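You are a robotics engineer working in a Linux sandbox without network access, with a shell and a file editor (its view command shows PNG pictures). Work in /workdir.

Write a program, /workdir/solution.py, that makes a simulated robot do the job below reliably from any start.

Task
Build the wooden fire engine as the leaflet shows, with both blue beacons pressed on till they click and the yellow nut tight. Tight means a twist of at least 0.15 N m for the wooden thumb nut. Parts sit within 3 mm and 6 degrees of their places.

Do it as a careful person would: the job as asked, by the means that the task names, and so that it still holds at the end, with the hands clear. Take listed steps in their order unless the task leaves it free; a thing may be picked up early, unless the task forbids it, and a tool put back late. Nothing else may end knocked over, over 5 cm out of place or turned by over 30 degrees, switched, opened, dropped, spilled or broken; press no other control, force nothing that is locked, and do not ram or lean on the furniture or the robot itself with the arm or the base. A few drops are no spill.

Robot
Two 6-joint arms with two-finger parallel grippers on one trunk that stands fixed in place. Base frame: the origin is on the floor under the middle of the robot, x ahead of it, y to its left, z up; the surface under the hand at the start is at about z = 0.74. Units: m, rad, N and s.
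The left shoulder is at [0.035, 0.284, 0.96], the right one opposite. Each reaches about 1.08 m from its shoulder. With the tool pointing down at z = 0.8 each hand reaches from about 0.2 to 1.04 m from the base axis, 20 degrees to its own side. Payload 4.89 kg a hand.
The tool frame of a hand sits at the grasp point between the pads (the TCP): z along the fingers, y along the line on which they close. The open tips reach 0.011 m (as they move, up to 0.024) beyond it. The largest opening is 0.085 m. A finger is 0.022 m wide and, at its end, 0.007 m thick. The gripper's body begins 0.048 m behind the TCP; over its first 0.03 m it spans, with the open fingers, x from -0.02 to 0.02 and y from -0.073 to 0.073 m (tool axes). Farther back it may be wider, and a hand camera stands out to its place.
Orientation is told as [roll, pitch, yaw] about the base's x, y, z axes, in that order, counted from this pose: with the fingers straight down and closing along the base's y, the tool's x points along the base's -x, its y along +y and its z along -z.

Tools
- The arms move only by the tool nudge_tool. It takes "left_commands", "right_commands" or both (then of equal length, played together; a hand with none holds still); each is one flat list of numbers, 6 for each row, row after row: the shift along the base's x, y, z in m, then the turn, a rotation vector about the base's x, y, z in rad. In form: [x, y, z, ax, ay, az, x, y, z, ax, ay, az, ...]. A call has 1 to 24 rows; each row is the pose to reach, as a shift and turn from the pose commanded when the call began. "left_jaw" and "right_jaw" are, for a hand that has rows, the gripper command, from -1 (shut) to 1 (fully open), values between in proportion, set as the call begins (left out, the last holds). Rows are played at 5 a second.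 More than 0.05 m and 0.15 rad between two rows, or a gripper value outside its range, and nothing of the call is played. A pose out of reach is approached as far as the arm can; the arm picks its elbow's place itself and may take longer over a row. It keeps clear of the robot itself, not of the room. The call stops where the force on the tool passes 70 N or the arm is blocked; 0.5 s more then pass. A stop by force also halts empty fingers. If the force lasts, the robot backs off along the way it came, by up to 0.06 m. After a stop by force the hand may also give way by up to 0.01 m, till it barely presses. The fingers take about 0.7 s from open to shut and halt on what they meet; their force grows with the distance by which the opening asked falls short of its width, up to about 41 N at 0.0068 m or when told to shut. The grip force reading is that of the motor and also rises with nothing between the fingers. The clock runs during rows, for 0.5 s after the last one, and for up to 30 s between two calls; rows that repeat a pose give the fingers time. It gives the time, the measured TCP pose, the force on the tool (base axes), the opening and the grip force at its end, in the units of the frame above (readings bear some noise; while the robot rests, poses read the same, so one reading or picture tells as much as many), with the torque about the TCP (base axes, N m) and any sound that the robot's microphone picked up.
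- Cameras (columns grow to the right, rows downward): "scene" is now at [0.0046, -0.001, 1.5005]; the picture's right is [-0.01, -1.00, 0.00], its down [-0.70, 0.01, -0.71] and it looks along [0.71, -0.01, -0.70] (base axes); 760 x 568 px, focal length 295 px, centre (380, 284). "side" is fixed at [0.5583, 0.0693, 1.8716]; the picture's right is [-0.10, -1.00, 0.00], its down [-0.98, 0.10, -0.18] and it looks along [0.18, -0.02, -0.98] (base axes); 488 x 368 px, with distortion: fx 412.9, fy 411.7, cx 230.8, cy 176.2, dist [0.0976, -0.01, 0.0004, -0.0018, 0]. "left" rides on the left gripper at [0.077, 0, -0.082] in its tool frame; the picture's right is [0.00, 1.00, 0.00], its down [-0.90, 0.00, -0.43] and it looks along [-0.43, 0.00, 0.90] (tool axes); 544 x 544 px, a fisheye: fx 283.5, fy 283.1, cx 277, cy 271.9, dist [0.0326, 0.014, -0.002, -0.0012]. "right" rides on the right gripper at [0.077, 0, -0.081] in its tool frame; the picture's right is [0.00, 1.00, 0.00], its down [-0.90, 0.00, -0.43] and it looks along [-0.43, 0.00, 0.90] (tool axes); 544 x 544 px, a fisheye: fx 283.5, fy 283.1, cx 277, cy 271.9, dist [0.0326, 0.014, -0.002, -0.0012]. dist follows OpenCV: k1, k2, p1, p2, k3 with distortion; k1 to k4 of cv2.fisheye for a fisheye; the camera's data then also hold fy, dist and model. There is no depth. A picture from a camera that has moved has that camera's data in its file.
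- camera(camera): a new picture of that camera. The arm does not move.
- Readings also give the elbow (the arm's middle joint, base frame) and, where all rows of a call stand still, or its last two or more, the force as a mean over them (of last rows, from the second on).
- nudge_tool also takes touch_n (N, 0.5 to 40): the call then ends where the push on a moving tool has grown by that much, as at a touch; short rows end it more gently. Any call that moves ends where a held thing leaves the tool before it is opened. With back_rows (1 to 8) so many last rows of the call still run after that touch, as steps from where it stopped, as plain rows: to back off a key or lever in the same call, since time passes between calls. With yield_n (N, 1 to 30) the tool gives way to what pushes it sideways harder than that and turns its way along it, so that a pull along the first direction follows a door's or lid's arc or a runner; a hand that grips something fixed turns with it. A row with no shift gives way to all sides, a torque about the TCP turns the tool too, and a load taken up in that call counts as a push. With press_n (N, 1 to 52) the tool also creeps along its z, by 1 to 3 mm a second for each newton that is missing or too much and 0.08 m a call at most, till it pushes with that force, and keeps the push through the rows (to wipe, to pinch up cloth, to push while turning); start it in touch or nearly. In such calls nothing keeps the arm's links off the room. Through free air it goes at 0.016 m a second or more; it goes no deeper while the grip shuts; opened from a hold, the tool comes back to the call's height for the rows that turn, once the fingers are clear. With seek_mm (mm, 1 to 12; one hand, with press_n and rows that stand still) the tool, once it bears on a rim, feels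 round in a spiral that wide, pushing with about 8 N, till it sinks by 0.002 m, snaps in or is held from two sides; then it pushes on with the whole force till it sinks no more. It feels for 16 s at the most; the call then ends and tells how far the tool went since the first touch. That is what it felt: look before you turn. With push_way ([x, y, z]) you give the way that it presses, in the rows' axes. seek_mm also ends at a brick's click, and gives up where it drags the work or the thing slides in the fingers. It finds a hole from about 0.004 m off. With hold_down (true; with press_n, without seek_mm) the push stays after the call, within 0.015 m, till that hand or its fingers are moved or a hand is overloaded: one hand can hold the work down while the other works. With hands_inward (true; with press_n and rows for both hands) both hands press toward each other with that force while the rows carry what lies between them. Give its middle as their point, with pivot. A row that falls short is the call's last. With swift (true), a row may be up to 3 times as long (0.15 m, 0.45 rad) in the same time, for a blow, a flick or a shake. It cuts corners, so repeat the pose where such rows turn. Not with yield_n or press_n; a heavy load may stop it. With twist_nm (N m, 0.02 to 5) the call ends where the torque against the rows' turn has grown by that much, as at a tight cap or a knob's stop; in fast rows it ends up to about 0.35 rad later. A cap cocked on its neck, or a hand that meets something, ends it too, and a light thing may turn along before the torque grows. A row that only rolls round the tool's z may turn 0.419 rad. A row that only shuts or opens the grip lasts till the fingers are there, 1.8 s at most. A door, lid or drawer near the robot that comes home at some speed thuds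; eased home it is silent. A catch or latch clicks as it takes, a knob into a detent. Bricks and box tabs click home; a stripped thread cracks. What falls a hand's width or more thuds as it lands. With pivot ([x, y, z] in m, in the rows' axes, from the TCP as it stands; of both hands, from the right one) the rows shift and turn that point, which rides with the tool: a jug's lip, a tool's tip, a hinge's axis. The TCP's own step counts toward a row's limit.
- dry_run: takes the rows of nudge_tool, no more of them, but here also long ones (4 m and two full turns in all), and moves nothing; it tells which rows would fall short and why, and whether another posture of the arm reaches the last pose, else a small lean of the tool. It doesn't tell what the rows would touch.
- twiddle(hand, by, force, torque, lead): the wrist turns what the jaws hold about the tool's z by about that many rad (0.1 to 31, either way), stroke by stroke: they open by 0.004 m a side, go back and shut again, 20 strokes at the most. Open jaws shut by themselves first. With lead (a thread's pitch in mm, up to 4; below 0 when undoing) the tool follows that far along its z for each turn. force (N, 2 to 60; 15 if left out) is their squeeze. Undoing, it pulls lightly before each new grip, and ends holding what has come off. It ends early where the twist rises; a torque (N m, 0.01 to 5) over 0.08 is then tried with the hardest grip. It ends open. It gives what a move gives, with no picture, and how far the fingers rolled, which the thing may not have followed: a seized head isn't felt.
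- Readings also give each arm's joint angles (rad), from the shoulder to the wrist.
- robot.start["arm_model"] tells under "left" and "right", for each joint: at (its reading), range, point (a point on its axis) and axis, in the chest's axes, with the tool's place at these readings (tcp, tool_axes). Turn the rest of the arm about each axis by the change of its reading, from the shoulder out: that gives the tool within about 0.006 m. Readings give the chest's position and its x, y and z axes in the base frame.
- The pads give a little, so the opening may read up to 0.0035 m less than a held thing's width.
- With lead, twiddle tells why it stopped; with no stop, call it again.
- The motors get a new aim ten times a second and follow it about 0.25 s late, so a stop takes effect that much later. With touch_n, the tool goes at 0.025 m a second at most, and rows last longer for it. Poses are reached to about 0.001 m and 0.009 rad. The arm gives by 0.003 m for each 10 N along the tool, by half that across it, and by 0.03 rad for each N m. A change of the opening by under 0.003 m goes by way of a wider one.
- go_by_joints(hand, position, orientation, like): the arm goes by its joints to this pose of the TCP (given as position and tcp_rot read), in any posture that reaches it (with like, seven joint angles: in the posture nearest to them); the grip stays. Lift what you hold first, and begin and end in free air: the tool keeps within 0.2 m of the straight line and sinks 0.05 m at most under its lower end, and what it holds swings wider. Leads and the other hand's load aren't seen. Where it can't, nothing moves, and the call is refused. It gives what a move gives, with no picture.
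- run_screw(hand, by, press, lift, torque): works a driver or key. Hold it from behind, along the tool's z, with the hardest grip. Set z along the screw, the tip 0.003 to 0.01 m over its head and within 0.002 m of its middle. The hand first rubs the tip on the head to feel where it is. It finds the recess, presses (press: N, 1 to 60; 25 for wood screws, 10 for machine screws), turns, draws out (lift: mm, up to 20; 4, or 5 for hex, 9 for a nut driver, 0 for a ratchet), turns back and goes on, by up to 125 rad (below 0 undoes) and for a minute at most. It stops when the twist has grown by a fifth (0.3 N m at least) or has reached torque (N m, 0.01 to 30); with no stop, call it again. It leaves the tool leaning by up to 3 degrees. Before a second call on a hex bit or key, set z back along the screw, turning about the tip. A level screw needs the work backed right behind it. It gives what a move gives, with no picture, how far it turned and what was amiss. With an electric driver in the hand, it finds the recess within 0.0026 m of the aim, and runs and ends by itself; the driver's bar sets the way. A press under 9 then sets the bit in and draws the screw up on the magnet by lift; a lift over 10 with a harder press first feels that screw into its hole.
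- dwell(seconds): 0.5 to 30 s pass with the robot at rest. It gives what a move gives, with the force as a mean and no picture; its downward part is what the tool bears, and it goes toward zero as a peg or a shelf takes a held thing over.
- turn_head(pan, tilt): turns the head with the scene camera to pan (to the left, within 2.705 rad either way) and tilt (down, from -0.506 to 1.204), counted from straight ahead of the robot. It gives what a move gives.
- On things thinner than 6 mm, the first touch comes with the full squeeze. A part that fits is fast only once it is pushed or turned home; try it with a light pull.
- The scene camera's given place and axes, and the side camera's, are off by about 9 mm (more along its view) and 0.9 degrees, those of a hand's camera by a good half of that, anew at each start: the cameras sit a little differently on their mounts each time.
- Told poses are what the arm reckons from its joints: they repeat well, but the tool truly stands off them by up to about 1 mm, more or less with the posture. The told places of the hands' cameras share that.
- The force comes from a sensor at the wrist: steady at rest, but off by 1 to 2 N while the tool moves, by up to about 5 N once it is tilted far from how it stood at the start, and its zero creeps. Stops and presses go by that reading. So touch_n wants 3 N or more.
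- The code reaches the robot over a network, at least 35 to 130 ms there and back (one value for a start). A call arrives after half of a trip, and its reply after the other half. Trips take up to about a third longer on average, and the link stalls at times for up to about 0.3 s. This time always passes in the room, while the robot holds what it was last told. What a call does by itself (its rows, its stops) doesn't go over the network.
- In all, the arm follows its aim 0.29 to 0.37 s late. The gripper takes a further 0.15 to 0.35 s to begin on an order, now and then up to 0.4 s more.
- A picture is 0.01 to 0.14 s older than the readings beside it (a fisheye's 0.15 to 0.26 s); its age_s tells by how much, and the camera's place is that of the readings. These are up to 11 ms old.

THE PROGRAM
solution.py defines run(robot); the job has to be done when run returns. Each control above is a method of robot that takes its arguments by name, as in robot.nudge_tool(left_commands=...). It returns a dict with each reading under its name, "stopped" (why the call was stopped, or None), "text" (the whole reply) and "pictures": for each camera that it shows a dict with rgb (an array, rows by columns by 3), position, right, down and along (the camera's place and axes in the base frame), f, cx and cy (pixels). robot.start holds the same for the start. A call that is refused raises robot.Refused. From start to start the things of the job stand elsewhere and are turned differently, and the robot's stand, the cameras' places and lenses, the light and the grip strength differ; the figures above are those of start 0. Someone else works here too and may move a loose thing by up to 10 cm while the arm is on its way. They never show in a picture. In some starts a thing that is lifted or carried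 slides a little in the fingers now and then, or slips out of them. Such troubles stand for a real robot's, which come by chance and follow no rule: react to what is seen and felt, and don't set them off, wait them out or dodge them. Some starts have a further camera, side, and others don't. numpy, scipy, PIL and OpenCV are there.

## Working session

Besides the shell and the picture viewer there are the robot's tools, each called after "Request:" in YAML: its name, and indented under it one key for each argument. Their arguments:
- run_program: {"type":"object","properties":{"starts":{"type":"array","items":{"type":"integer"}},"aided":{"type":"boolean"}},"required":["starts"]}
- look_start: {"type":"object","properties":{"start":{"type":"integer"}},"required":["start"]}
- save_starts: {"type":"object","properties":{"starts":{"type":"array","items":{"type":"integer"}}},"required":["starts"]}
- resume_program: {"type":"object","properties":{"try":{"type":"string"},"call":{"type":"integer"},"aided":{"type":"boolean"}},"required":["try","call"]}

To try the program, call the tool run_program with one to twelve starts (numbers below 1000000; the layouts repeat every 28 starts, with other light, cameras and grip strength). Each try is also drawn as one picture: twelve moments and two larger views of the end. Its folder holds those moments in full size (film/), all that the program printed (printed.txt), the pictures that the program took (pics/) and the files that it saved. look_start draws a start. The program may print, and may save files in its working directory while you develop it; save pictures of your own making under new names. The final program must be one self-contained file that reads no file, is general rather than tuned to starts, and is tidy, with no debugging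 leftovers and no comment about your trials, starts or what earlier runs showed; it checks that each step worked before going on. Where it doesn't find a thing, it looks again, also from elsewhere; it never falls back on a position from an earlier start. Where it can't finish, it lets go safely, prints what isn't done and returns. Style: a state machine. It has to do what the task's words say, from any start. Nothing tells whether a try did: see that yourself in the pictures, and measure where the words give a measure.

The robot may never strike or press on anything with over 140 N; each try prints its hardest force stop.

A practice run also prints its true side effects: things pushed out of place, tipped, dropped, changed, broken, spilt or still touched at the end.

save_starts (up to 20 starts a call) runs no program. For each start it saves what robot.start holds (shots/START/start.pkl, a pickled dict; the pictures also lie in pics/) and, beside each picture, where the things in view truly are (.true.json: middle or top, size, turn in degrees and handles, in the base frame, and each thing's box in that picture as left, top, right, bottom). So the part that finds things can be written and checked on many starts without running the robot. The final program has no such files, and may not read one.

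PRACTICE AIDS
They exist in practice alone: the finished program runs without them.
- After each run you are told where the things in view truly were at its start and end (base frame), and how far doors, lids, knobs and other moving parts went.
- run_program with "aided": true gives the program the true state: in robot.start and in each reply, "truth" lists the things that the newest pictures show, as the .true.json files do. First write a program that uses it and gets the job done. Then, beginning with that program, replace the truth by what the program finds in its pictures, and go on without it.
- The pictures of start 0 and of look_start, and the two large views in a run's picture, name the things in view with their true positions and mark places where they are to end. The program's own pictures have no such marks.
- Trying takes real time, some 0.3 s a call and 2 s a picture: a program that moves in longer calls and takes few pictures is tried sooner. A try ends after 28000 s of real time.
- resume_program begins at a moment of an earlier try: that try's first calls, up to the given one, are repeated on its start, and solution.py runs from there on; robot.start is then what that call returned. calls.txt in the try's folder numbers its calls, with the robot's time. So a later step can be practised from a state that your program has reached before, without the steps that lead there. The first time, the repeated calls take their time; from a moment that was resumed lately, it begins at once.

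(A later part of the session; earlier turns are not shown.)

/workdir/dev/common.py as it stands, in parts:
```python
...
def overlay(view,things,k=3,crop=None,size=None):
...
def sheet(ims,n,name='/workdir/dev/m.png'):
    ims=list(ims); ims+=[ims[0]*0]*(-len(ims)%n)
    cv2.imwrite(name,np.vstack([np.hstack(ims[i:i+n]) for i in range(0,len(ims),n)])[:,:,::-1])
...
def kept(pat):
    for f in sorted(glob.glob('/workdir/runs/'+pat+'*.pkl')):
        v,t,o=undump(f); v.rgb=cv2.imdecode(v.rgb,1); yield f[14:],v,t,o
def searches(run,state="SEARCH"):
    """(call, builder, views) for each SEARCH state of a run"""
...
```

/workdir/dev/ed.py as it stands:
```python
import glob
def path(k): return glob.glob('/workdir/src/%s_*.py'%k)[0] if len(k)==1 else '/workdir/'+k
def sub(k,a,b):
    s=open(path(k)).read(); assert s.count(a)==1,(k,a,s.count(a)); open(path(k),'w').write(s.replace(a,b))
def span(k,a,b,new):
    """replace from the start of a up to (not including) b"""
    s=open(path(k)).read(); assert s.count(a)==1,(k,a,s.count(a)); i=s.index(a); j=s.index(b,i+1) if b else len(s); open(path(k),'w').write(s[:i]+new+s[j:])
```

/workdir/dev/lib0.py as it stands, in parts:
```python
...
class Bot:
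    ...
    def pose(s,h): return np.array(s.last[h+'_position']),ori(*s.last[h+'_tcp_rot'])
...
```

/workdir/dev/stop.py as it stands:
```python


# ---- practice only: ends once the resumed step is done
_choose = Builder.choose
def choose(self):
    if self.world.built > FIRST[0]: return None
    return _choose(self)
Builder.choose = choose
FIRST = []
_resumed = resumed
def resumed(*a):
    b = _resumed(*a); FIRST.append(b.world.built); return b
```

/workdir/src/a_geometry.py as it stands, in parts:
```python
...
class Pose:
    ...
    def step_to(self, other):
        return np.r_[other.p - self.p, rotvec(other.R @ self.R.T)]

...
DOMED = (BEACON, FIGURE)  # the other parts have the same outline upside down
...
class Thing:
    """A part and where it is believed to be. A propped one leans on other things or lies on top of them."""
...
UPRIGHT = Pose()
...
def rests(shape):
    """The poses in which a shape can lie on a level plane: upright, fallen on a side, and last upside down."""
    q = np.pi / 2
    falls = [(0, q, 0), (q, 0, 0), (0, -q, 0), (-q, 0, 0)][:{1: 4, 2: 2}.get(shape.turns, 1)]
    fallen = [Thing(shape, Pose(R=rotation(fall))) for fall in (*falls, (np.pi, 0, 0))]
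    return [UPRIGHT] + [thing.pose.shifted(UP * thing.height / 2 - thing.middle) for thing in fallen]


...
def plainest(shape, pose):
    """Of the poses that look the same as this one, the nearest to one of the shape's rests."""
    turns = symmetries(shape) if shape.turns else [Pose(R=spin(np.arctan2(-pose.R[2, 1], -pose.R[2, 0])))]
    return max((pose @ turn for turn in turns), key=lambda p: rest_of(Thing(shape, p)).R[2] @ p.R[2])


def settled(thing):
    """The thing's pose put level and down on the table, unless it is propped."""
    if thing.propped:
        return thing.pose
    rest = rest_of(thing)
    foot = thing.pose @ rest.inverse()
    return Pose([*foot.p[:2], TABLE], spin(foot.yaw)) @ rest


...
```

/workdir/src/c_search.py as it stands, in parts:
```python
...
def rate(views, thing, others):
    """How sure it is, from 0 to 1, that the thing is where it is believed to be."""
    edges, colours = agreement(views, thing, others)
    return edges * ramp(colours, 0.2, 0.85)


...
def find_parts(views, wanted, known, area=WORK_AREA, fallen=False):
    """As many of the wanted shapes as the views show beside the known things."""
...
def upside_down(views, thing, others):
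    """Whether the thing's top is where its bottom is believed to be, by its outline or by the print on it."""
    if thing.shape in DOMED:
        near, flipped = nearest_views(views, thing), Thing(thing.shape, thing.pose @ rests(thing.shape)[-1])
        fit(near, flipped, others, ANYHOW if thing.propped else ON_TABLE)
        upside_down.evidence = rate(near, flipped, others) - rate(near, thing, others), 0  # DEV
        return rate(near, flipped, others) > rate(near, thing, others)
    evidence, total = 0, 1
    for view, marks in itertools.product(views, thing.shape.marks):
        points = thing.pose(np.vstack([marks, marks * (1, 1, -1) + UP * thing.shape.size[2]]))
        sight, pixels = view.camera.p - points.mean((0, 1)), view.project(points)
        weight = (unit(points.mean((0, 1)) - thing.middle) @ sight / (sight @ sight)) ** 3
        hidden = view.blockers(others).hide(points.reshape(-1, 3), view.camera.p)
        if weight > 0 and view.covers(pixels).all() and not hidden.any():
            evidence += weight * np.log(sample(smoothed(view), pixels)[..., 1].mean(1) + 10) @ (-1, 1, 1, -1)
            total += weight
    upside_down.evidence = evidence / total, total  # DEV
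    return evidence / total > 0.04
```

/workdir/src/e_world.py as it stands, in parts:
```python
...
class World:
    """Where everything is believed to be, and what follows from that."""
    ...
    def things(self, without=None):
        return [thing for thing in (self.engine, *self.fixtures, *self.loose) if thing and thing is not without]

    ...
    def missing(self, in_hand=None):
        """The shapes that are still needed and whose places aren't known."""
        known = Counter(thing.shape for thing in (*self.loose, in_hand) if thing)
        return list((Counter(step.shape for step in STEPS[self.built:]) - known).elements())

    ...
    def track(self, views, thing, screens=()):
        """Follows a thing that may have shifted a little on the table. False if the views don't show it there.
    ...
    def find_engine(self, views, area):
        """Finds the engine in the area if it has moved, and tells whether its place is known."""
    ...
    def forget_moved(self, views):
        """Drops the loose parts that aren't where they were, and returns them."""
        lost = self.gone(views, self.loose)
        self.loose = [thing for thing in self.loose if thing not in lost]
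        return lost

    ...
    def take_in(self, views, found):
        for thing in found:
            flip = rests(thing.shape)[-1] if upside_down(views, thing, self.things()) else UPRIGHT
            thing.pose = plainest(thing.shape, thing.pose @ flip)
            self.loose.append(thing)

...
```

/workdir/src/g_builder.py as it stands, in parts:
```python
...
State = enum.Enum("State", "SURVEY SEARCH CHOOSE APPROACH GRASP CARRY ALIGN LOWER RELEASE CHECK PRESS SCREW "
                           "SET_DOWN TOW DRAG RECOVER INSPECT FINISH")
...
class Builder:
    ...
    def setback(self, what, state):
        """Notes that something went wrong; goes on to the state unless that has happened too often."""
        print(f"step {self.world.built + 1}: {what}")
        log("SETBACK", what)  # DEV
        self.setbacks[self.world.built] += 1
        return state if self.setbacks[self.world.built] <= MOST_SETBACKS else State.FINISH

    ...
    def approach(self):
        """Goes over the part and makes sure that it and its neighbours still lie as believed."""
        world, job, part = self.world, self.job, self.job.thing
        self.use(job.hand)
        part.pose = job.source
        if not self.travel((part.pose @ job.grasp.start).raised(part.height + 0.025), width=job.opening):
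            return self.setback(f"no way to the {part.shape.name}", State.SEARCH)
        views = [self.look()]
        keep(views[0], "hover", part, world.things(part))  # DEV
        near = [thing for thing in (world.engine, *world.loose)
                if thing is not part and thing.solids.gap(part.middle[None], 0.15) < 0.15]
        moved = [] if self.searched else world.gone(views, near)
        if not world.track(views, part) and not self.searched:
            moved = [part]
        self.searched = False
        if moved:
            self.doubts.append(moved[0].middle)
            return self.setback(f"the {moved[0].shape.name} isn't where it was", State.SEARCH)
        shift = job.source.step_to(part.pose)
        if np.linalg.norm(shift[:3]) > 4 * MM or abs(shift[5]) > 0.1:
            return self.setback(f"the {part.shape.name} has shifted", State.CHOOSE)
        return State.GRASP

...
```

```bash
cd /workdir/dev; export OMP_NUM_THREADS=1; python - <<'E'
from ed import *
sub('a','''def settled(thing):''','''def overturned(thing):
    """The thing's pose with its top and its bottom exchanged."""
    return plainest(thing.shape, thing.pose @ rests(thing.shape)[-1])


def settled(thing):''')
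sub('c',"Thing(thing.shape, thing.pose @ rests(thing.shape)[-1])","Thing(thing.shape, overturned(thing))")
sub('e','''            flip = rests(thing.shape)[-1] if upside_down(views, thing, self.things()) else UPRIGHT
            thing.pose = plainest(thing.shape, thing.pose @ flip)
''','''            thing.pose = plainest(thing.shape, thing.pose)
            if upside_down(views, thing, self.things()):
                thing.pose = overturned(thing)
''')
sub('g','''        shift = job.source.step_to(part.pose)
''','''        if part.shape in DOMED and upside_down(views, part, world.things(part)):
            part.pose = overturned(part)
            return self.setback(f"the {part.shape.name} is the other way up", State.CHOOSE)
        shift = job.source.step_to(part.pose)
''')
E
cd ..; ./mk 043_start264 388 dev/stop.py; cat src/d_planner.py
```

```text
# ------------------------------------------------------------------------------------------------ the arms

DOWN = np.diag([-1.0, 1.0, -1.0])  # the tool's axes at no roll, pitch and yaw
EYE = np.array([0.077, 0, -0.082])  # the hand camera's rough place in the tool frame
MOST_STRETCH, MOST_ROLL = 0.811, 2.98


def shoulder(hand):
    return np.array([0.06, 0.42 * SIDE[hand], 0.96])


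def wrist_axes(hand, p, R):
    """For tool poses: where the last two joints meet, the level way in which the arm reaches out, and the
    fifth joint's axis."""
    wrist = p - 0.242 * R[..., 2]
    x, y, _ = np.moveaxis(wrist - shoulder(hand), -1, 0)
    bearing = np.arctan2(y, x) + SIDE[hand] * np.arcsin(0.134 / np.hypot(x, y))
    out = np.stack([np.cos(bearing), np.sin(bearing), 0 * bearing], -1)
    return wrist, out, unit(np.cross(R[..., 2], np.cross(UP, out)))


def posture(hand, p, R):
    """For tool poses: how far the arm is stretched, and the angles of its first and its last joint."""
    wrist, out, fifth = wrist_axes(hand, p, R)
    span = wrist - 0.1 * fifth - shoulder(hand)
    roll = np.arctan2((np.cross(fifth, R[..., 0]) * R[..., 2]).sum(-1), -(fifth * R[..., 0]).sum(-1))
    bearing = np.arctan2(out[..., 1], out[..., 0])
    return np.hypot((span * out).sum(-1), span[..., 2]), -SIDE[hand] * bearing, SIDE[hand] * roll


def arm_line(hand, tool):
    """Points along the middle of the wrist's links and of the forearm at its lowest."""
    wrist, out, fifth = wrist_axes(hand, tool.p, tool.R)
    bend = wrist - 0.1 * fifth
    corners = [wrist - 0.012 * tool.R[:, 2], bend, bend + 0.14 * SIDE[hand] * np.cross(UP, out), shoulder(hand)]
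    return np.vstack([np.linspace(a, b, count) for a, b, count in zip(corners, corners[1:], (4, 5, 20))])


def in_reach(hand, p, R):
    """Whether the arm gets to the tool poses and stays clear of the other, parked one."""
    stretch, _, roll = posture(hand, p, R)
    own_side = SIDE[hand] * (p - 0.242 * R[..., 2])[..., 1] > -0.27
    return (stretch < MOST_STRETCH) & (stretch > 0.3) & (np.abs(roll) < MOST_ROLL) & own_side


def leant_into_reach(hand, pose):
    """The tool pose, with the wrist leant toward the shoulder as far as the arm's length asks."""
    for _ in range(40):
        if posture(hand, pose.p, pose.R)[0] < MOST_STRETCH:
            break
        pose = Pose(pose.p, rotation(0.02 * np.cross(wrist_axes(hand, pose.p, pose.R)[1], UP)) @ pose.R)
    return pose


def tool_axes(tilt_x, tilt_y, yaw):
    return rotation([tilt_x, tilt_y, 0]) @ spin(yaw) @ DOWN


def heading(hand, pose):
    """The tool's yaw, counted as the last joint has to go."""
    axis = np.cross(-UP, pose.R[:, 2])
    tilt = unit(axis) * np.arctan2(np.linalg.norm(axis), -pose.R[2, 2])
    _, first, last = posture(hand, pose.p, pose.R)
    near = SIDE[hand] * (last - first)
    return near + wrap(Pose(R=rotation(-tilt) @ pose.R @ DOWN).yaw - near)


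def between(hand, start, end, pace=0.04, turn_pace=0.13):
    """Tool poses on the straight way from start (left out) to end. They keep within the last joint's range, and a
    load that is level at both ends stays so."""
    a, b = (np.r_[pose.p, rotvec(spin(-heading(hand, pose)) @ pose.R @ DOWN), heading(hand, pose)]
            for pose in (start, end))
    shift, lean, turn = map(np.linalg.norm, np.split(b - a, [3, 6]))
    rows = np.linspace(a, b, int(max(shift / pace, (lean + turn) / turn_pace)) + 2)[1:]
    return [Pose(row[:3], spin(row[6]) @ rotation(row[3:6]) @ DOWN) for row in rows]


# -------------------------------------------------------------------------------------------------- planning

ROOMY, TIGHT = 9 * MM, 1.5 * MM  # a gap that is as good as any, and the least that is tried
MOST_COST = 14.0                 # the most awkward transfer that is tried
LET_GO = 8 * MM                  # by how much the fingers open to let go of a part


class Space:
    """The things that stand in the way, as a cloud of points."""

    def __init__(self, things):
        self.points = np.vstack([np.zeros((0, 3))] + [thing.pose(thing.shape.cloud) for thing in things])

    def gap(self, solids, pose, shifts=np.zeros((1, 3)), enough=ROOMY):
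        """The least gap round the solids at the pose, over all the shifts."""
        low, high = solids.at(pose).bounds()
        near = boxed(self.points, low + shifts.min(0) - enough, high + shifts.max(0) + enough)
        return solids.gap(pose.inverse()((near - shifts[:, None]).reshape(-1, 3)), enough)

    def tree(self):
        return cKDTree(self.points)

    def clears_arm(self, hand, tool):
        line = arm_line(hand, tool)
        return line[:, 2].min() > TABLE + 0.065 and np.isinf(self.tree.query(line, distance_upper_bound=0.058)[0]).all()


def along(way, spacing=0.012):
    return np.linspace(np.zeros(3), way, int(np.linalg.norm(way) / spacing) + 2)


# tool: its pose in the part's frame, with the fingers shut to width. start and span: the same as it comes down,
# before the pads turn the part.
Grasp = namedtuple("Grasp", "tool width start span cost")
Transfer = namedtuple("Transfer", "thing hand grasp source opening slide cost goal")


@functools.lru_cache(maxsize=8)
def grasps(shape, rest, exact):
    """The ways to hold a resting part by two opposite sides, leaving out those that its symmetry repeats.

    Exact ones are fit for putting it on its dowels. The others may lean more, cant, hold it by an end, or come
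    down askew and turn it as they shut.
    """
    size = np.abs(rest.R) @ shape.size
    height, turns = size[2], shape.turns if rest is UPRIGHT else 1
    pad = np.array(list(itertools.product(np.linspace(-0.01, 0.01, 6), [0], np.linspace(-0.037, -0.001, 19))))
    floors = (0.012, 0.028) if height > 0.06 else (height - 0.022, height - 0.013) if height > 0.024 else (0.0022,)
    found = []
    for quarter in range({1: 4, 2: 2, 6: 1 if exact else 2}.get(turns, 1)):
        side = rest.inverse() @ Pose(R=spin((quarter + 1) * np.pi / 2))
        width, face = size[quarter % 2], size[1 - quarter % 2]
        flat = shape.turns in (1, 2) or rest is not UPRIGHT
        furthest = 0.005 if not flat else min(face / 2 - 0.007, 0.04) if exact else face / 2 + 0.003
        offsets = [o * MM for o in (0, 4, 10, 15, 20, 25, 30, 40, 50, 60) if o * MM <= furthest]
        leans = np.radians(np.arange(-35, 56, 5) if exact else np.arange(-45, 61, 5))
        cants = np.radians([0] if exact else [0, -4, 4, -7, 7, -14, 14])
        for lean, cant, floor in itertools.product(leans, cants, floors):
            axes = rotation([cant, 0, 0]) @ rotation([0, lean, 0]) @ DOWN
            skew = abs(np.sin(cant)) * (width / 2 + 0.003)
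            if floor + 2 * skew > height - 0.003 or width > WIDEST:
                continue
            tip = UP * (floor + skew + 0.011 * abs(axes[2, 0]))
            patch = tip + pad @ axes.T
            patch = patch[patch[:, 2] < height] * (1, 1, 0)
            twists = [0] if exact or cant or not turns else np.arange(-2, 3) * np.radians(12 if flat else 6)
            for offset, twist in itertools.product({sign * o for o in offsets for sign in (1, -1)}, twists):
                middle = np.array([offset, 0, 0])
                tool = Pose(tip - patch.mean(0) + middle - tip_reach(width) * axes[:, 2], axes)
                span = (width + (np.ptp(patch[:, 0]) + 2 * MM) * abs(np.sin(twist))) / np.cos(twist)
                cost = (((lean - 0.2) / 0.4) ** 2 + (offset / (0.014 if flat else 0.006)) ** 2 if exact else
                        ((lean - 0.2) / 0.7) ** 2 + (offset / face * 2.6) ** 2 + 5 * skew / height + 4 * abs(twist))
                if span < WIDEST - 7 * MM:
                    found.append(Grasp(side @ tool, width, side @ tool.swung(twist, middle), span,
                                       cost + 0.4 * (floor > floors[0])))
    return found


def misgiving(thing, grasp):
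    """A cost for a grasp that is much like those that have failed on the thing."""
    return sum(2.0 for failed in thing.failed if np.abs(grasp.start.R - failed.start.R).max() < 0.25
               and np.linalg.norm(grasp.start.p - failed.start.p) < 0.015)


def crampedness(gap):
    return np.inf if gap < TIGHT else 4 * ((ROOMY - gap) / (ROOMY - TIGHT)) ** 2


def strain(hand, p, R, rise):
    """A cost for tool poses near the arm's limits, which is infinite where they, or the way up, are beyond them."""
    stretch, _, roll = posture(hand, p + UP * rise, R)
    downward = (np.abs(R[..., 2, 1]) < 0.3) & (R[..., 2, 2] < -0.45)
    good = downward & in_reach(hand, p, R) & in_reach(hand, p + UP * rise, R)
    return np.where(good, ramp(stretch, 0.79, 0.81) + 2 * ramp(np.abs(roll), 2.85, 3.0), np.inf)


def strains(hand, poses, tools, rise):
    """The strain for each grasp's tool pose (rows) at each pose of the part (columns)."""
    p, R = np.array([tool.p for tool in tools]), np.array([tool.R for tool in tools])
    return np.transpose([strain(hand, pose(p), pose.R @ R, rise) for pose in poses])


def best_goal(hand, grasp, goals, costs, sink, space, most=MOST_COST):
    """The cost and the pose of the best goal for a part so held, which comes down by sink at the last."""
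    best, body = (most, None), gripper_solids(min(grasp.width + LET_GO, WIDEST))
    for k in np.argsort(costs):
        if costs[k] >= best[0]:
            break
        tool = goals[k] @ grasp.tool
        if space.gap(body, tool) > TIGHT and body.at(tool).bounds()[0][2] > TABLE and space.clears_arm(hand, tool):
            cost = costs[k] + crampedness(space.gap(body, tool.raised(4 * MM), along(UP * sink, 0.02)))
            best = (cost, goals[k]) if cost < best[0] else best
    return best


def way_out(thing, space):
    """The shortest level shift after which the thing can be lifted freely, or None."""
    solids, pose = thing.shape.solids, thing.pose
    now = space.gap(solids, pose, enough=3 * MM)
    least = now - 1.5 * MM if thing.propped else 3 * MM
    for length in (0, 0.004, 0.008, 0.014, 0.022, 0.032, 0.045, 0.06):
        ways = [spin(k * np.pi / 12)[:, 0] * length for k in range(24 if length else 1)]
        gaps = [space.gap(solids, pose.shifted(way), along(UP * 0.05)) for way in ways]
        for k in np.argsort(gaps)[::-1]:
            if gaps[k] > least and space.gap(solids, pose, along(ways[k], 0.004)) > now - 0.5 * MM:
                return ways[k]
    return None


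def picking(hand, grasp, source, shape, slide_out, space):
    """How cramped it is to pick a part up from the source pose, and the best opening to come down with."""
    tool, shut = source @ grasp.start, gripper_solids(grasp.width)
    best = (np.inf, 0)
    if (space.gap(shut, tool) < TIGHT or shut.at(tool).bounds()[0][2] < TABLE + MM or not space.clears_arm(hand, tool)
            or gripper_solids(grasp.width + LET_GO).gap(grasp.tool.inverse()(shape.cloud), ROOMY) < 2 * MM):
        return best
    way = np.vstack([along(slide_out), slide_out + along(UP * 0.04)])
    least = space.gap(laden(grasp.width, shape, grasp.tool.inverse()) if grasp.span > grasp.width else shut, tool, way)
    for spare, cost in ((0.016, 0), (0.011, 0.2), (0.007, 0.7)):
        opening = min(grasp.span + spare, WIDEST)
        body = gripper_solids(opening)
        if cost + crampedness(least) < best[0] and body.at(tool).bounds()[0][2] > TABLE + MM:
            best = min(best, (cost + crampedness(min(space.gap(body, tool, along(UP * 0.04, 0.02)), least)), opening))
    return best


def plan_transfer(thing, space, goals=None, sink=0.03, exact=False, surcharge=0.0, most=MOST_COST):
    """The best way to take the thing to one of the goal poses, or without goals just to pick it up; or None."""
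    slide_out, rest = way_out(thing, space), rest_of(thing)
    if slide_out is None or goals == [] or (exact and (thing.propped or rest is not UPRIGHT)):
        return None
    options = grasps(thing.shape, rest, exact)
    starts, tools = [grasp.start for grasp in options], [grasp.tool for grasp in options]
    sources = [thing.pose @ turn for turn in symmetries(thing.shape)] if rest is UPRIGHT else [thing.pose]
    pick = np.array([strains(hand, sources, starts, 0.035) for hand in HANDS])
    pick += [[grasp.cost + misgiving(thing, grasp)] for grasp in options]
    place = np.array([strains(hand, goals, tools, sink + 0.01) for hand in HANDS]) + surcharge if goals else 0
    least = pick + (place.min(2, keepdims=True) if goals else 0)
    best = Transfer(*[None] * 6, most, None)
    for h, g, k in zip(*np.unravel_index(np.argsort(least, axis=None), least.shape)):
        if least[h, g, k] > best.cost - 0.1:
            break
        hand, grasp, goal = HANDS[h], options[g], None
        cramp, opening = picking(hand, grasp, sources[k], thing.shape, slide_out, space)
        cost = pick[h, g, k] + cramp
        if goals and least[h, g, k] + cramp < best.cost:
            turn = np.abs(wrap(np.array([pose.yaw for pose in goals]) - sources[k].yaw))
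            cost, goal = best_goal(hand, grasp, goals, cost + place[h, g] + 0.1 * turn, sink, space, best.cost)
        if cost < best.cost and (goal or not goals):
            best = Transfer(thing, hand, grasp, sources[k], opening, slide_out, cost, goal)
    return best if best.thing else None


def plan_slide(thing, shift, space, grips, width, opening):
    """A transfer that slides the thing over the table by the shift, with the first of the grips that serves; or None.

    grips: tool poses in the base frame.
    """
    solids, body = thing.shape.solids, gripper_solids(opening)
    if space.gap(solids, thing.pose, along(shift, 0.006)) < min(space.gap(solids, thing.pose) - MM, 3 * MM):
        return None
    for tool, hand in itertools.product(grips, HANDS):
        gap = min(space.gap(body, tool, along(shift)), Space([thing]).gap(body, tool))
        if gap > TIGHT and all(strain(hand, end.p, end.R, 0.04) < np.inf and space.clears_arm(hand, end)
                               for end in (tool, tool.shifted(shift))):
            grip = thing.pose.inverse() @ tool
            grasp = Grasp(grip, width, grip, width, 0)
            return Transfer(thing, hand, grasp, thing.pose, opening, shift, 0, thing.pose.shifted(shift))
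    return None


def plan_tow(engine, shift, space):
    """A slide of the engine, held by its rear end; or None."""
    axes = [tool_axes(0, lean, yaw) for lean in np.radians([20, 30, 10, 40, 0]) for yaw in (0, np.pi)]
    grips = [engine.pose @ Pose((0.131, 0, 0.012) - tip_reach(0.056) * R[:, 2], R) for R in axes]
    return plan_slide(engine, shift, space, grips, 0.056, 0.07)


def plan_drag(part, shift, space):
    """A slide of a flat part, with the shut finger tips on its top; or None."""
    if part.propped or part.height > 0.8 * (np.abs(rest_of(part).R[:2]) @ part.shape.size).min():
        return None
    to_rim = shift / (np.abs(shift @ part.pose.R) / np.maximum(part.shape.size / 2 - 0.011, MM)).max()
    spots = [part.middle + UP * (part.height / 2 + 3 * MM) + share * to_rim for share in (0.4, 0.85)]
    axes = [spin(yaw) @ tool_axes(0, lean, 0) for lean in np.radians([0, 15, -15, 30, -30])
            for yaw in np.arctan2(shift[1], shift[0]) + np.arange(8) * np.pi / 4]
    grips = [Pose(spot + UP * 0.011 * abs(R[2, 0]) - tip_reach(0) * R[:, 2], R) for R in axes for spot in spots]
    return plan_slide(part, shift, space, grips, 0, 0)


def lowered(poses, ends, free):
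    """The way through the poses, let down as far as it stays free. It keeps the heights of its ends."""
    floors = []
    for pose in poses:
        while pose.p[2] > min(ends) + 0.01 and free(pose.raised(-0.01)):
            pose = pose.raised(-0.01)
        floors.append(pose.p[2])
    floors = np.r_[ends[0], floors, ends[1]]
    apart = np.abs(np.subtract.outer(np.arange(len(poses)) + 1, np.arange(len(floors))))
    heights = (floors - 0.025 * np.maximum(apart - 1, 0)).max(1)
    return [pose.raised(z - pose.p[2]) for pose, z in zip(poses, heights)]


def route(hand, start, end, body, space, loaded):
    """Tool poses that lead up from start, over everything and down to end; or None.

    body is what rides with the tool. A load goes slowly and low, so that a fall does little harm; the empty hand
    goes high enough to clear whatever may have been moved. Where turning on the spot is cramped, the way bends
    toward the robot.
    """
    def free(pose):
        pose = leant_into_reach(hand, pose)
        return (body.at(pose).bounds()[0][2] > TABLE + (0.042 if loaded else 0.145)
                and space.gap(body, pose, enough=0.012) >= 0.012 and space.clears_arm(hand, pose))

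    def through(stops, *paces):
        return [pose for a, b in zip(stops, stops[1:]) for pose in between(hand, a, b, *paces)]

    for rise, pull in sorted(itertools.product(np.arange(0, 0.32, 0.02), (0, 0.06, 0.14)), key=sum):
        z = min(start.p[2], end.p[2]) + rise
        tops = [pose.raised(max(z - pose.p[2], 0)) for pose in (start, end)]
        stops = [tops[0], *(top.shifted([-pull, 0, 0]) for top in tops if pull), tops[1]]
        poses = [tops[0], *through(stops, 0.022, 0.08)]
        if all(map(free, poses)):
            stops = lowered(poses, (start.p[2], end.p[2]), free) if loaded else stops
            poses = through([start, *stops]) + through([stops[-1], end], 0.02)
            return through([start, *(leant_into_reach(hand, pose) for pose in poses)])
    return None


def squared(held, planned):
    """A part's pose in the tool frame once the pads have centred it and turned it parallel to them."""
    return planned.nudged(planned.step_to(held) * (1, 0, 1, 0, 1, 0))


def laden(width, shape, held):
    """The gripper with a part in it, in the tool frame."""
    return Solids.join([gripper_solids(width), shape.solids.at(held)])


def lookout(hand, entry, body, tips, engine, space):
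    """A tool pose near the entry pose from which the camera sees the tips past the gripper and its load."""
    probes = np.vstack([tips + spin(k * np.pi / 3) @ (0.008, 0, 0.001) for k in range(6)])
    across = unit(entry.R[:, 1] * (1, 1, 0))
    shifts = [back * np.cross(across, UP) + side * across + rise * UP for back, side, rise in itertools.product(
        (0, 0.02, 0.04, 0.06, 0.08), (0, -0.025, 0.025, -0.05, 0.05), (0.015, 0.04, 0.07))]

    def cost(shift):
        tool = entry.shifted(shift)
        blockers = Solids.join([body.at(tool).grown(2 * MM), engine.solids])
        return blockers.hide(probes, tool(EYE)).mean() + np.linalg.norm(shift) / 0.3

    poses = (entry.shifted(shift) for shift in sorted(shifts, key=cost))
    return next((pose for pose in poses if in_reach(hand, pose.p, pose.R) and space.clears_arm(hand, pose)
                 and space.gap(body, pose, along(UP * 0.04), 0.013) >= 0.013), entry.raised(0.012))


def outlooks(hand, point, body, space, count=4):
    """Tool poses that show a point on the table from several sides."""
    poses, yaws = [], []
    for lean, yaw in itertools.product((0, 0.35, 0.7), np.arange(-4, 4) * np.pi / 4):
        R = tool_axes(0, -lean, yaw) @ rotation([0, -0.2, 0])
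        sight = R @ (-0.3, 0, 0.95)
        eye = point + sight * (0.19 + R[2] @ EYE) / sight[2]
        pose = Pose(eye - R @ EYE, R)
        if (all(abs(wrap(yaw - other)) > 1 for other in yaws) and in_reach(hand, pose.p, R)
                and space.gap(body, pose, along(UP * 0.1, 0.02), 0.02) >= 0.02):
            poses.append(pose)
            yaws.append(yaw)
    return sorted(poses[:count], key=lambda pose: heading(hand, pose))


PITCH, NOTCH = 1.25 * MM, np.radians(3)  # the thread's pitch, and the step by which the nut is turned


def stroke(nut, space):
    """A hand and its tool poses, a notch apart, that grip the nut by two flats and turn it as far as it goes."""
    best = (None, [])
    for lean in np.radians([0, 5, 10, -10, 20, -20, 30, -30, 40]):
        R = rotation([0, lean, 0]) @ DOWN
        tip = np.array([-0.006 * np.tan(lean), 0, 0.004 + 0.011 * abs(np.sin(lean))])
        grip = Pose(R=spin(np.pi / 2)) @ Pose(tip - tip_reach(NUT.size[0]) * R[:, 2], R)
        for hand, start in itertools.product(HANDS, symmetries(NUT)):
            def free(tool, hand=hand):
                return (in_reach(hand, tool.p, tool.R) and space.clears_arm(hand, tool)
                        and space.gap(gripper_solids(NUT.size[0] + LET_GO), tool) > TIGHT)

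            turns = (Pose(-UP * PITCH * k * NOTCH / (2 * np.pi), spin(-k * NOTCH)) for k in range(120))
            poses = list(itertools.takewhile(free, (nut @ start @ turn @ grip for turn in turns)))
            best = (hand, poses) if len(poses) > len(best[1]) else best
        if len(best[1]) * NOTCH > 2:
            break
    return best
```

Request:
resume_program:
  try: "043_start264"
  call: 388
  aided: true

```text
start 264: the program ran to its end; ended at 1102 s after 76 calls; force stops 0; side effects: none; picture: runs/044_start264/film.png
truly, at the start (base frame, m): fire engine chassis middle [0.865, -0.02, 0.808], turned -90.0 degrees; cab block middle [0.731, 0.151, 0.753], turned 133.0 degrees; cab wall middle [0.672, 0.271, 0.759], turned -46.0 degrees; cab roof middle [0.927, 0.203, 0.745], turned 44.0 degrees; firefighter figure middle [1.055, 0.299, 0.77], turned -29.0 degrees; firefighter figure middle [0.873, -0.387, 0.77], turned -142.0 degrees; water tank block middle [0.742, -0.41, 0.758], turned 76.0 degrees; locker block middle [0.719, -0.175, 0.758], turned -56.0 degrees; deck board middle [1.077, -0.342, 0.745], turned 49.0 degrees; ladder rest middle [0.821, 0.325, 0.747], turned 99.0 degrees; turntable ring middle [0.851, -0.2, 0.747], turned -87.0 degrees; toy ladder middle [0.75, -0.022, 0.746], turned 34.0 degrees; hose reel middle [0.798, -0.121, 0.753], turned 69.0 degrees; blue beacon middle [0.668, 0.076, 0.75], turned 122.0 degrees; blue beacon middle [0.634, 0.379, 0.75], turned -156.0 degrees; wooden thumb nut middle [0.988, -0.005, 0.748], turned -155.0 degrees
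truly, at the end (base frame, m): fire engine chassis middle [0.865, -0.019, 0.808], turned -90.0 degrees; cab block middle [0.865, 0.088, 0.789], turned -90.0 degrees; cab wall middle [0.865, 0.068, 0.821], turned -90.0 degrees; cab roof middle [0.865, 0.079, 0.845], turned -90.0 degrees; firefighter figure middle [0.834, 0.165, 0.751], turned 18.0 degrees; firefighter figure middle [0.865, 0.104, 0.806], turned -142.0 degrees; water tank block middle [0.742, -0.41, 0.758], turned 76.0 degrees; locker block middle [0.719, -0.175, 0.758], turned -56.0 degrees; deck board middle [1.077, -0.342, 0.745], turned 49.0 degrees; ladder rest middle [0.821, 0.325, 0.747], turned 99.0 degrees; turntable ring middle [0.851, -0.2, 0.747], turned -87.0 degrees; toy ladder middle [0.75, -0.022, 0.746], turned 34.0 degrees; hose reel middle [0.798, -0.121, 0.753], turned 69.0 degrees; blue beacon middle [0.881, 0.068, 0.862], turned 121.0 degrees; blue beacon middle [0.849, 0.068, 0.862], turned -149.0 degrees; wooden thumb nut middle [0.988, -0.005, 0.748], turned -155.0 degrees
step 6: the beacon has to be moved on the table first
step 6: the beacon is the other way up
step 6: the beacon is the other way up
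step 6: the beacon has to be moved on the table first
step 6: the beacon has to be moved on the table first
>beacon >beacon >beacon 6:-0 VERDICT mm,tilt,yaw [435.4   0.   56. ] unseen 0 cpu 44
```

```bash
cd /workdir; ./lg 044_start264 6 | grep -v "^#.*rows" | cut -c1-170 | head -50; cd dev; export OMP_NUM_THREADS=1; cat > t5.py <<'E'
from common import *
ims=[]
for f,v,t,o in kept('044_*/views/*hover_beacon'):
    w=World(); w.engine=o[0]; w.loose=o[1:]+[t]
    ims.append(overlay(v,[t],4,(t.middle,.03),250))
    if w.track([v],t):
        upside_down([v],t,o); print(f,round(upside_down.evidence[0],2),rate([v],t,o),round(np.degrees(t.pose.tilt)))
    ims.append(overlay(v,[t],4,(t.middle,.03),250))
sheet(ims,4)
E
python t5.py
```

```text
== SEARCH step 6
#390 camera left
#392 camera left
#394 camera left
#396 camera left
 track ladder rest [0.71 0.66] [0.89 -0.48 0.06 -0.07 -0.04 -0.61]
 track firefighter [0.7 0.65] [1.05 -0.8 -0.19 -0.04 -0.01 14.91]
 track engine after 5 steps [0.63 0.58] [1.57 0.31 -0.33 -0.54 0.59 7.07]
 on seat beacon [0. 0. 0. -0. 0. 0.] [0.15 0.03]
missing [] [('engine after 5 steps' array([865.6  -24.86 739.74]) -90 0) ('leaflet' array([1069.64 -34.  740. ]) 0 0) ('carton' array([1189.64 446.  740. ]) -3 0) ('deck 
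== CHOOSE step 6
JOB beacon left spot cost 2.6 lean/cant [40. -0.] tool [-18.11 -0. -7.07] twist 0 open 0.034 slide [0. 0. 0.] goal [0.68 0.07 0.75]
SETBACK the beacon has to be moved on the table first
== APPROACH step 6
#399 camera left
 track beacon [0.7 0.65] [-0.51 -1.64 -0.15 -0.03 0.01 -0. ]
SETBACK the beacon is the other way up
== CHOOSE step 6
JOB beacon left seat cost 0.4 lean/cant [10. 0.] tool [0. 2.43 28.27] twist 0 open 0.034 slide [0. 0. 0.] goal [0.85 0.07 0.85]
== APPROACH step 6
#403 camera left
 track ladder rest [0.76 0.72] [-0.06 -0.04 0.03 0.03 0.05 -2.53]
 track beacon [0.73 0.68] [-1.63 -0.8 0.05 0.02 -0.04 0. ]
SETBACK the beacon is the other way up
== CHOOSE step 6
JOB beacon left spot cost 2.7 lean/cant [40. -0.] tool [-18.11 -0. -7.07] twist 0 open 0.034 slide [0. 0. 0.] goal [0.69 0.07 0.75]
SETBACK the beacon has to be moved on the table first
== APPROACH step 6
#406 camera left
 track beacon [0.71 0.66] [1.1 1.37 -0.03 -0. 0. 0. ]
== GRASP step 6
 weight 0.4
== SET_DOWN step 6
== CHOOSE step 6
JOB beacon left spot cost 1.6 lean/cant [-29.92 -4. ] tool [-20.72 -1.19 21.92] twist 0 open 0.034 slide [0. 0. 0.] goal [0.68 0.06 0.74]
SETBACK the beacon has to be moved on the table first
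== APPROACH step 6
#421 camera left
 track engine after 5 steps [0.74 0.69] [-0.52 1.16 0.45 0.61 -0.38 -0.44]
 track ladder [0.72 0.67] [0.02 0.85 -0.01 0.2 -0.24 -1.98]
 track beacon [0.8 0.75] [0.31 2.55 -0.04 -0.01 0. -11.38]
== GRASP step 6
 weight 0.2
== SET_DOWN step 6
== CHOOSE step 6
JOB beacon right seat cost 0.4 lean/cant [15. 0.] tool [0. 3.31 28.75] twist 0 open 0.034 slide [0. 0. 0.] goal [0.85 0.07 0.85]
== APPROACH step 6
#437 camera right
 track engine after 5 steps [0.78 0.73] [0.99 0.62 -0.11 0.04 0.2 -1.25]
 track ladder [0.89 0.84] [0.68 0.15 0.07 -0.25 0.15 3.39]
044_start264/views/399_hover_beacon.pkl 0.01 0.6996337049046724 180
044_start264/views/403_hover_beacon.pkl 0.11 0.7296820235799862 0
044_start264/views/406_hover_beacon.pkl -0.05 0.7067720237971219 180
044_start264/views/421_hover_beacon.pkl -0.37 0.8040248314219642 90
044_start264/views/437_hover_beacon.pkl -0.12 0.8046207705125652 0
```

View /workdir/dev/m.png

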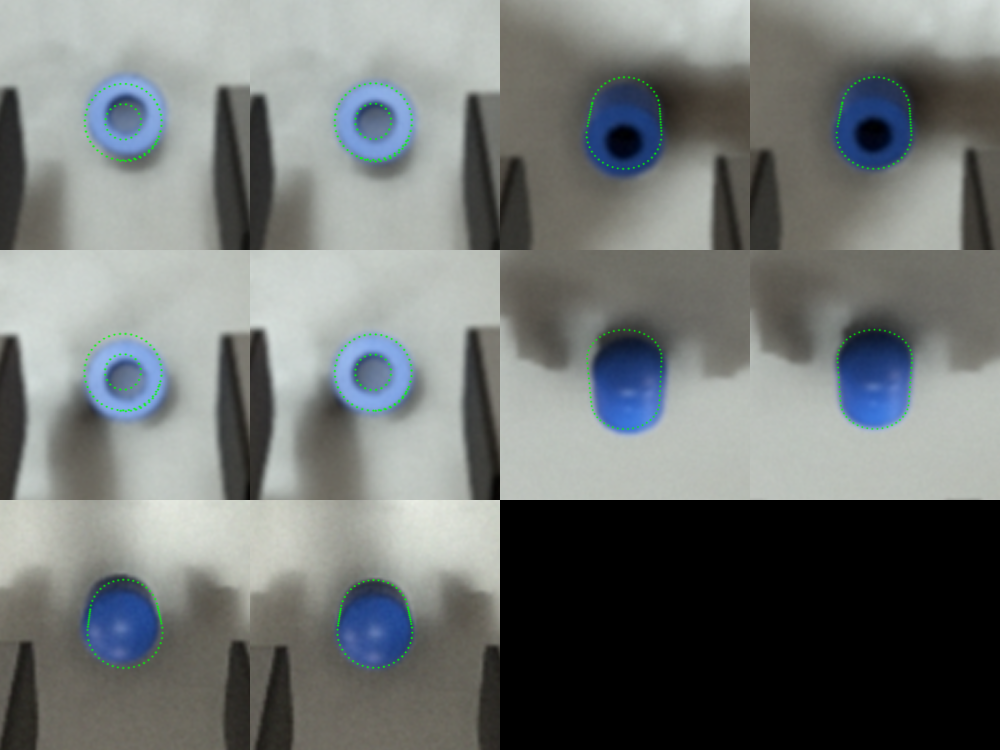

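```bash
cd /workdir/dev; python - <<'E'
from ed import *
sub('c',"return rate(near, flipped, others) > rate(near, thing, others)\n","return rate(near, flipped, others) > rate(near, thing, others) + 0.06\n")
E
cd ..; ./mk 043_start256 481 dev/stop.py
```

```text
(no output)
```

Request:
resume_program:
  try: "043_start256"
  call: 481
  aided: true

```text
start 256: the program ran to its end; ended at 1208 s after 56 calls; force stops 0; side effects: none; picture: runs/045_start256/film.png
truly, at the start (base frame, m): fire engine chassis middle [0.871, 0.044, 0.808], turned -90.0 degrees; cab block middle [0.665, 0.019, 0.753], turned 61.0 degrees; cab wall middle [0.825, 0.239, 0.759], turned -58.0 degrees; cab roof middle [0.694, 0.431, 0.745], turned -19.0 degrees; firefighter figure middle [0.925, 0.509, 0.77], turned -135.0 degrees; firefighter figure middle [0.958, -0.121, 0.77], turned 154.0 degrees; water tank block middle [0.74, -0.292, 0.758], turned 111.0 degrees; locker block middle [0.755, -0.079, 0.758], turned 12.0 degrees; deck board middle [0.898, -0.365, 0.745], turned 75.0 degrees; ladder rest middle [1.031, 0.344, 0.747], turned -106.0 degrees; turntable ring middle [0.959, -0.003, 0.747], turned 111.0 degrees; toy ladder middle [0.79, 0.066, 0.746], turned -137.0 degrees; hose reel middle [0.828, -0.221, 0.753], turned 160.0 degrees; blue beacon middle [0.765, 0.308, 0.75], turned 71.0 degrees; blue beacon middle [0.72, 0.361, 0.75], turned 164.0 degrees; wooden thumb nut middle [0.734, 0.189, 0.748], turned -101.0 degrees
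truly, at the end (base frame, m): fire engine chassis middle [0.871, 0.044, 0.808], turned -90.0 degrees; cab block middle [0.87, 0.15, 0.789], turned -90.0 degrees; cab wall middle [0.871, 0.131, 0.821], turned -89.0 degrees; cab roof middle [0.87, 0.142, 0.845], turned -89.0 degrees; firefighter figure middle [0.87, 0.167, 0.806], turned -135.0 degrees; firefighter figure middle [0.958, -0.121, 0.77], turned 154.0 degrees; water tank block middle [0.872, 0.068, 0.794], turned 91.0 degrees; locker block middle [0.872, 0.0, 0.794], turned -89.0 degrees; deck board middle [0.871, 0.034, 0.817], turned 90.0 degrees; ladder rest middle [0.87, 0.086, 0.829], turned -89.0 degrees; turntable ring middle [0.872, -0.018, 0.829], turned 119.0 degrees; toy ladder middle [0.79, 0.066, 0.746], turned -137.0 degrees; hose reel middle [0.828, -0.221, 0.753], turned 160.0 degrees; blue beacon middle [0.855, 0.131, 0.862], turned 144.0 degrees; blue beacon middle [0.887, 0.131, 0.862], turned 163.0 degrees; wooden thumb nut middle [0.734, 0.189, 0.748], turned -101.0 degrees
step 11: the turntable ring has to be moved on the table first
propped:turntable ring/1 >ring 11:-0 VERDICT mm,tilt,yaw [270.   0.  47.] unseen 0 cpu 12
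```

```bash
cd /workdir; grep "^step\|DROP" runs/043_start262/printed.txt | cut -c1-150 | uniq -c | head -30;  ./lg 043_start262 9 | grep -v "^#.*rows" | cut -c1-190 | sed -n 1,75p
```

```text
      1 DROP cab wall [-110  -72  112] -> [([25, -90, 15], 90)] #115
      1 step 3: the cab wall slipped out of the fingers
      1 step 3: the cab wall isn't on its seat
      3 step 3: the cab wall has to be moved on the table first
      1 DROP deck board [ 224 -153   50] -> [([203, -146, 4], 0)] #386
      1 step 9: the deck board slipped out of the fingers
      1 step 9: the deck board won't go on
      1 step 9: the deck board isn't where it was
      1 DROP turntable ring [139  -8  87] -> [([120, -3, 42], 0)] #578
      1 step 11: the turntable ring slipped out of the fingers
      1 step 11: the turntable ring isn't on its seat
      1 step 11: the engine is in the way of the turntable ring
      1 step 11: the turntable ring has to be moved on the table first
      1 DROP nut [-178 -110   50] -> [([-150, -103, 8], 0)] #705
      1 step 13: the nut slipped out of the fingers
      1 step 14: the hose reel has to be moved on the table first
      1 step 14: the hose reel isn't where it was
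      1 step 14: the hose reel has to be moved on the table first
      1 step 14: the hose reel slipped out of the fingers
      1 step 14: the engine is in the way of the hose reel
      1 step 14: the hose reel isn't to be seen
      1 step 14: the hose reel isn't on its seat
      1 step 14: the hose reel isn't to be seen
      1 step 14: the hose reel isn't on its seat
      1 step 14: the hose reel isn't to be seen
      1 step 14: the hose reel isn't on its seat
      1 step 14: the hose reel isn't to be seen
      1 step 14: the hose reel isn't on its seat
      1 step 14: the hose reel isn't to be seen
      1 step 14: the hose reel isn't on its seat
== CHOOSE step 9
JOB deck board right seat cost 0.7 lean/cant [0. -0.] tool [4. -0. 22.19] twist 0 open 0.067 slide [0. 0. 0.] goal [0.86 -0.13 0.81]
== APPROACH step 9
#377 camera right
 track ladder rest [0.89 0.84] [0.59 1.5 0.12 -0.03 -0.09 -0.83]
 track deck board [0.89 0.84] [0.36 0.3 0.24 0.04 -0.26 -0.02]
== GRASP step 9
 weight 0.8
== CARRY step 9
#386 camera scene
== RECOVER step 9
SETBACK the deck board slipped out of the fingers
== SEARCH step 9
#390 camera right
#392 camera right
#394 camera right
#396 camera right
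 track turntable ring [0.89 0.84] [0.24 0.51 -0.22 -0.01 0.03 -0. ]
 track ladder [0.9 0.85] [0.28 0.85 -0.11 0.25 -0.05 1.4 ]
 track ladder rest [0.9 0.85] [-0.09 -0.73 -0.19 -0.01 0.06 -1.91]
 track firefighter [0.83 0.78] [0.67 0.63 -0.41 -0.1 0.11 0.02]
 track engine after 8 steps [0.85 0.8 ] [0.78 0.49 -0.01 0.98 -0.07 -0.71]
 track engine after 8 steps [0.85 0.8 ] [-0.04 -0.03 0.07 0.1 -0.08 -0.1 ]
 on seat deck board [-0.52 -1.02 0.35 4.14 -9.84 3.89] [0.52 0.09]
missing [] [('engine after 8 steps' array([865.4  -121.53 740.22]) -90 0) ('leaflet' array([1019.69 -67.  740. ]) 0 0) ('carton' array([1188.69 348.  740. ]) 178 0) ('turntable ring' array([
== CHOOSE step 9
JOB deck board right seat cost 0.1 lean/cant [10. -0.] tool [-1.16 0. 23.8 ] twist 0 open 0.072 slide [0. 0. 0.] goal [0.87 -0.13 0.81]
== APPROACH step 9
#400 camera right
 track deck board [0.09 0.23] [-0.42 -0.69 0.27 -0.01 -0. 2.19]
== GRASP step 9
 weight 1.2
== CARRY step 9
== ALIGN step 9
#407 camera right
 in hand [0.17 0.12 0.15 0.16 0.13 0.13 0.11 0.09 0.03 0.03 0.03 0.1 -0.01 0.01 0.03 0.07] [0.06 0.65 0.01 0. -0.11 -0.01]
 track engine after 8 steps [0.84 0.79] [0.41 -0.49 -0.38 -1.12 -0.13 -1.03]
 guides [-0.21 0.07 -0.02 -0.21 0.07 -0.02] z -0.2 [126] 0.86
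#409 camera right
 in hand [0.23 0.14 0.21 0.14 0.14 0.16 0.16 0.12 0.1 0.09 0.12 0.11 0.1 0.06 0.08 0.09] [0.29 0.4 0.05 0.02 -0.08 -0.07]
 guides [-0.21 0.07 -0.02 -0.21 0.07 -0.02] z -0.2 [126 0] 0.86
 entry error [-0.8 0.32 0.62 -0.82 -6.91 0.29]
 entry error [0.8 0.32 -0.68 0.19 1.96 -0.19]
 entry error [-0.4 0.42 -0.28 0.19 1.96 -0.19]
== LOWER step 9
 h 49.2 [0.05 -0.07 1.16] 0.01
 h 48.6 [0.26 0.22 2.46] 0.01
== CARRY step 9
== ALIGN step 9
#418 camera right
 in hand [0.24 0.17 0.23 0.16 0.15 0.14 0.12 0.1 0.05 0.06 0.12 0.06 0.08 0.05 0.05 0.06] [-0.18 0.06 -0.03 0.02 -0.13 -0.1 ]
 track engine after 8 steps [0.85 0.8 ] [-0.32 -0.44 0.21 0.02 -0.05 0.95]
 guides [-0.21 -0.02 0. -0.21 -0.02 0. ] z 0.1 [124] 0.84
#420 camera right
 in hand [0.26 0.14 0.23 0.18 0.15 0.12 0.11 0.17 0.1 0.12 0.09 0.05 0.11 0.12 0.05 0.07] [-0.83 0.1 -0.14 0.01 0.08 -0.05]
 guides [-0.21 -0.02 0. -0.21 -0.02 0. ] z 0.1 [124 0] 0.84
 entry error [-0.47 0.01 0.46 -1.73 -6.92 -7.84]
== LOWER step 9
 h 48.7 [0.12 -0.17 0.56] -0.00
 h 48.2 [0.3 0.07 2.01] 0.01
== CARRY step 9
== ALIGN step 9
#427 camera right
 in hand [0.27 0.23 0.22 0.21 0.15 0.09 0.11 0.12 0.04 0.07 0.12 0.09 0.07 0.07 0.08 0.13] [0.1 -0.06 0.02 0.01 -0.03 -0.1 ]
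 track engine after 8 steps [0.83 0.79] [-0.15 -0.2 -0. 0.33 0.03 -0.11]
 guides [-0.19 -0.06 -0.01 -0.23 -0.06 -0.01] z 0.1 [123] 0.83
#429 camera right
 in hand [0.26 0.2 0.25 0.24 0.15 0.11 0.1 0.14 0.07 0.09 0.11 0.06 0.09 0.09 0.04 0.07] [-0.77 0.3 -0.13 -0. 0.26 0.05]
 guides [-0.19 -0.06 -0.01 -0.23 -0.06 -0.01] z 0.1 [123 0] 0.83
 entry error [-0.55 0.21 0.45 -0.01 -5.92 8.53]
== LOWER step 9
 h 48.7 [0.04 -0.05 0.01] 0.00
 h 48.1 [-0.07 0.02 -0. ] -0.01
 h 47.4 [0.24 -0.04 1.35] 0.02
== CARRY step 9
```

```bash
cd /workdir/dev; export OMP_NUM_THREADS=1; cat > t6.py <<'E'
from common import *
ims=[]
for n,b,V in [s for s in searches('043_start262') if 385<s[0]<395]:
    w=b.world; area=b.doubts[-1][:2]+[[-.22],[.22]]
    w.forget_moved(V); w.find_engine(V,area)
    F=find_parts(V,w.missing(),w.things(),area,True)
    print([(t.shape.name,t.middle*1000,round(np.degrees(t.pose.yaw)),round(np.degrees(t.pose.tilt)),round(r,2)) for r,t in sorted(find_parts.trials,key=lambda x:-x[0])[:4]], w.engine.pose(np.array([.203,-.146,.004]))*1000)
    ims+=[overlay(v,F,3,(F[0].middle,.12),330) for v in V]
for f,v,t,o in list(kept('043_start262/views/400_'))+list(kept('043_start262/views/407_')):
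    ims.append(overlay(v,[t],3,(t.middle,.12),330))
sheet(ims,3)
E
python t6.py
```

```text
[('deck board', array([ 717.88, -325.9 ,  744.72]), 13, 0, np.float64(0.91)), ('deck board', array([ 707.75, -328.26,  744.69]), 13, 0, np.float64(0.57)), ('deck board', array([ 728.22, -323.53,  744.68]), 13, 0, np.float64(0.56)), ('deck board', array([ 694.18, -331.37,  744.7 ]), 13, 0, np.float64(0.46))] [ 719.54 -324.58  743.9 ]
```

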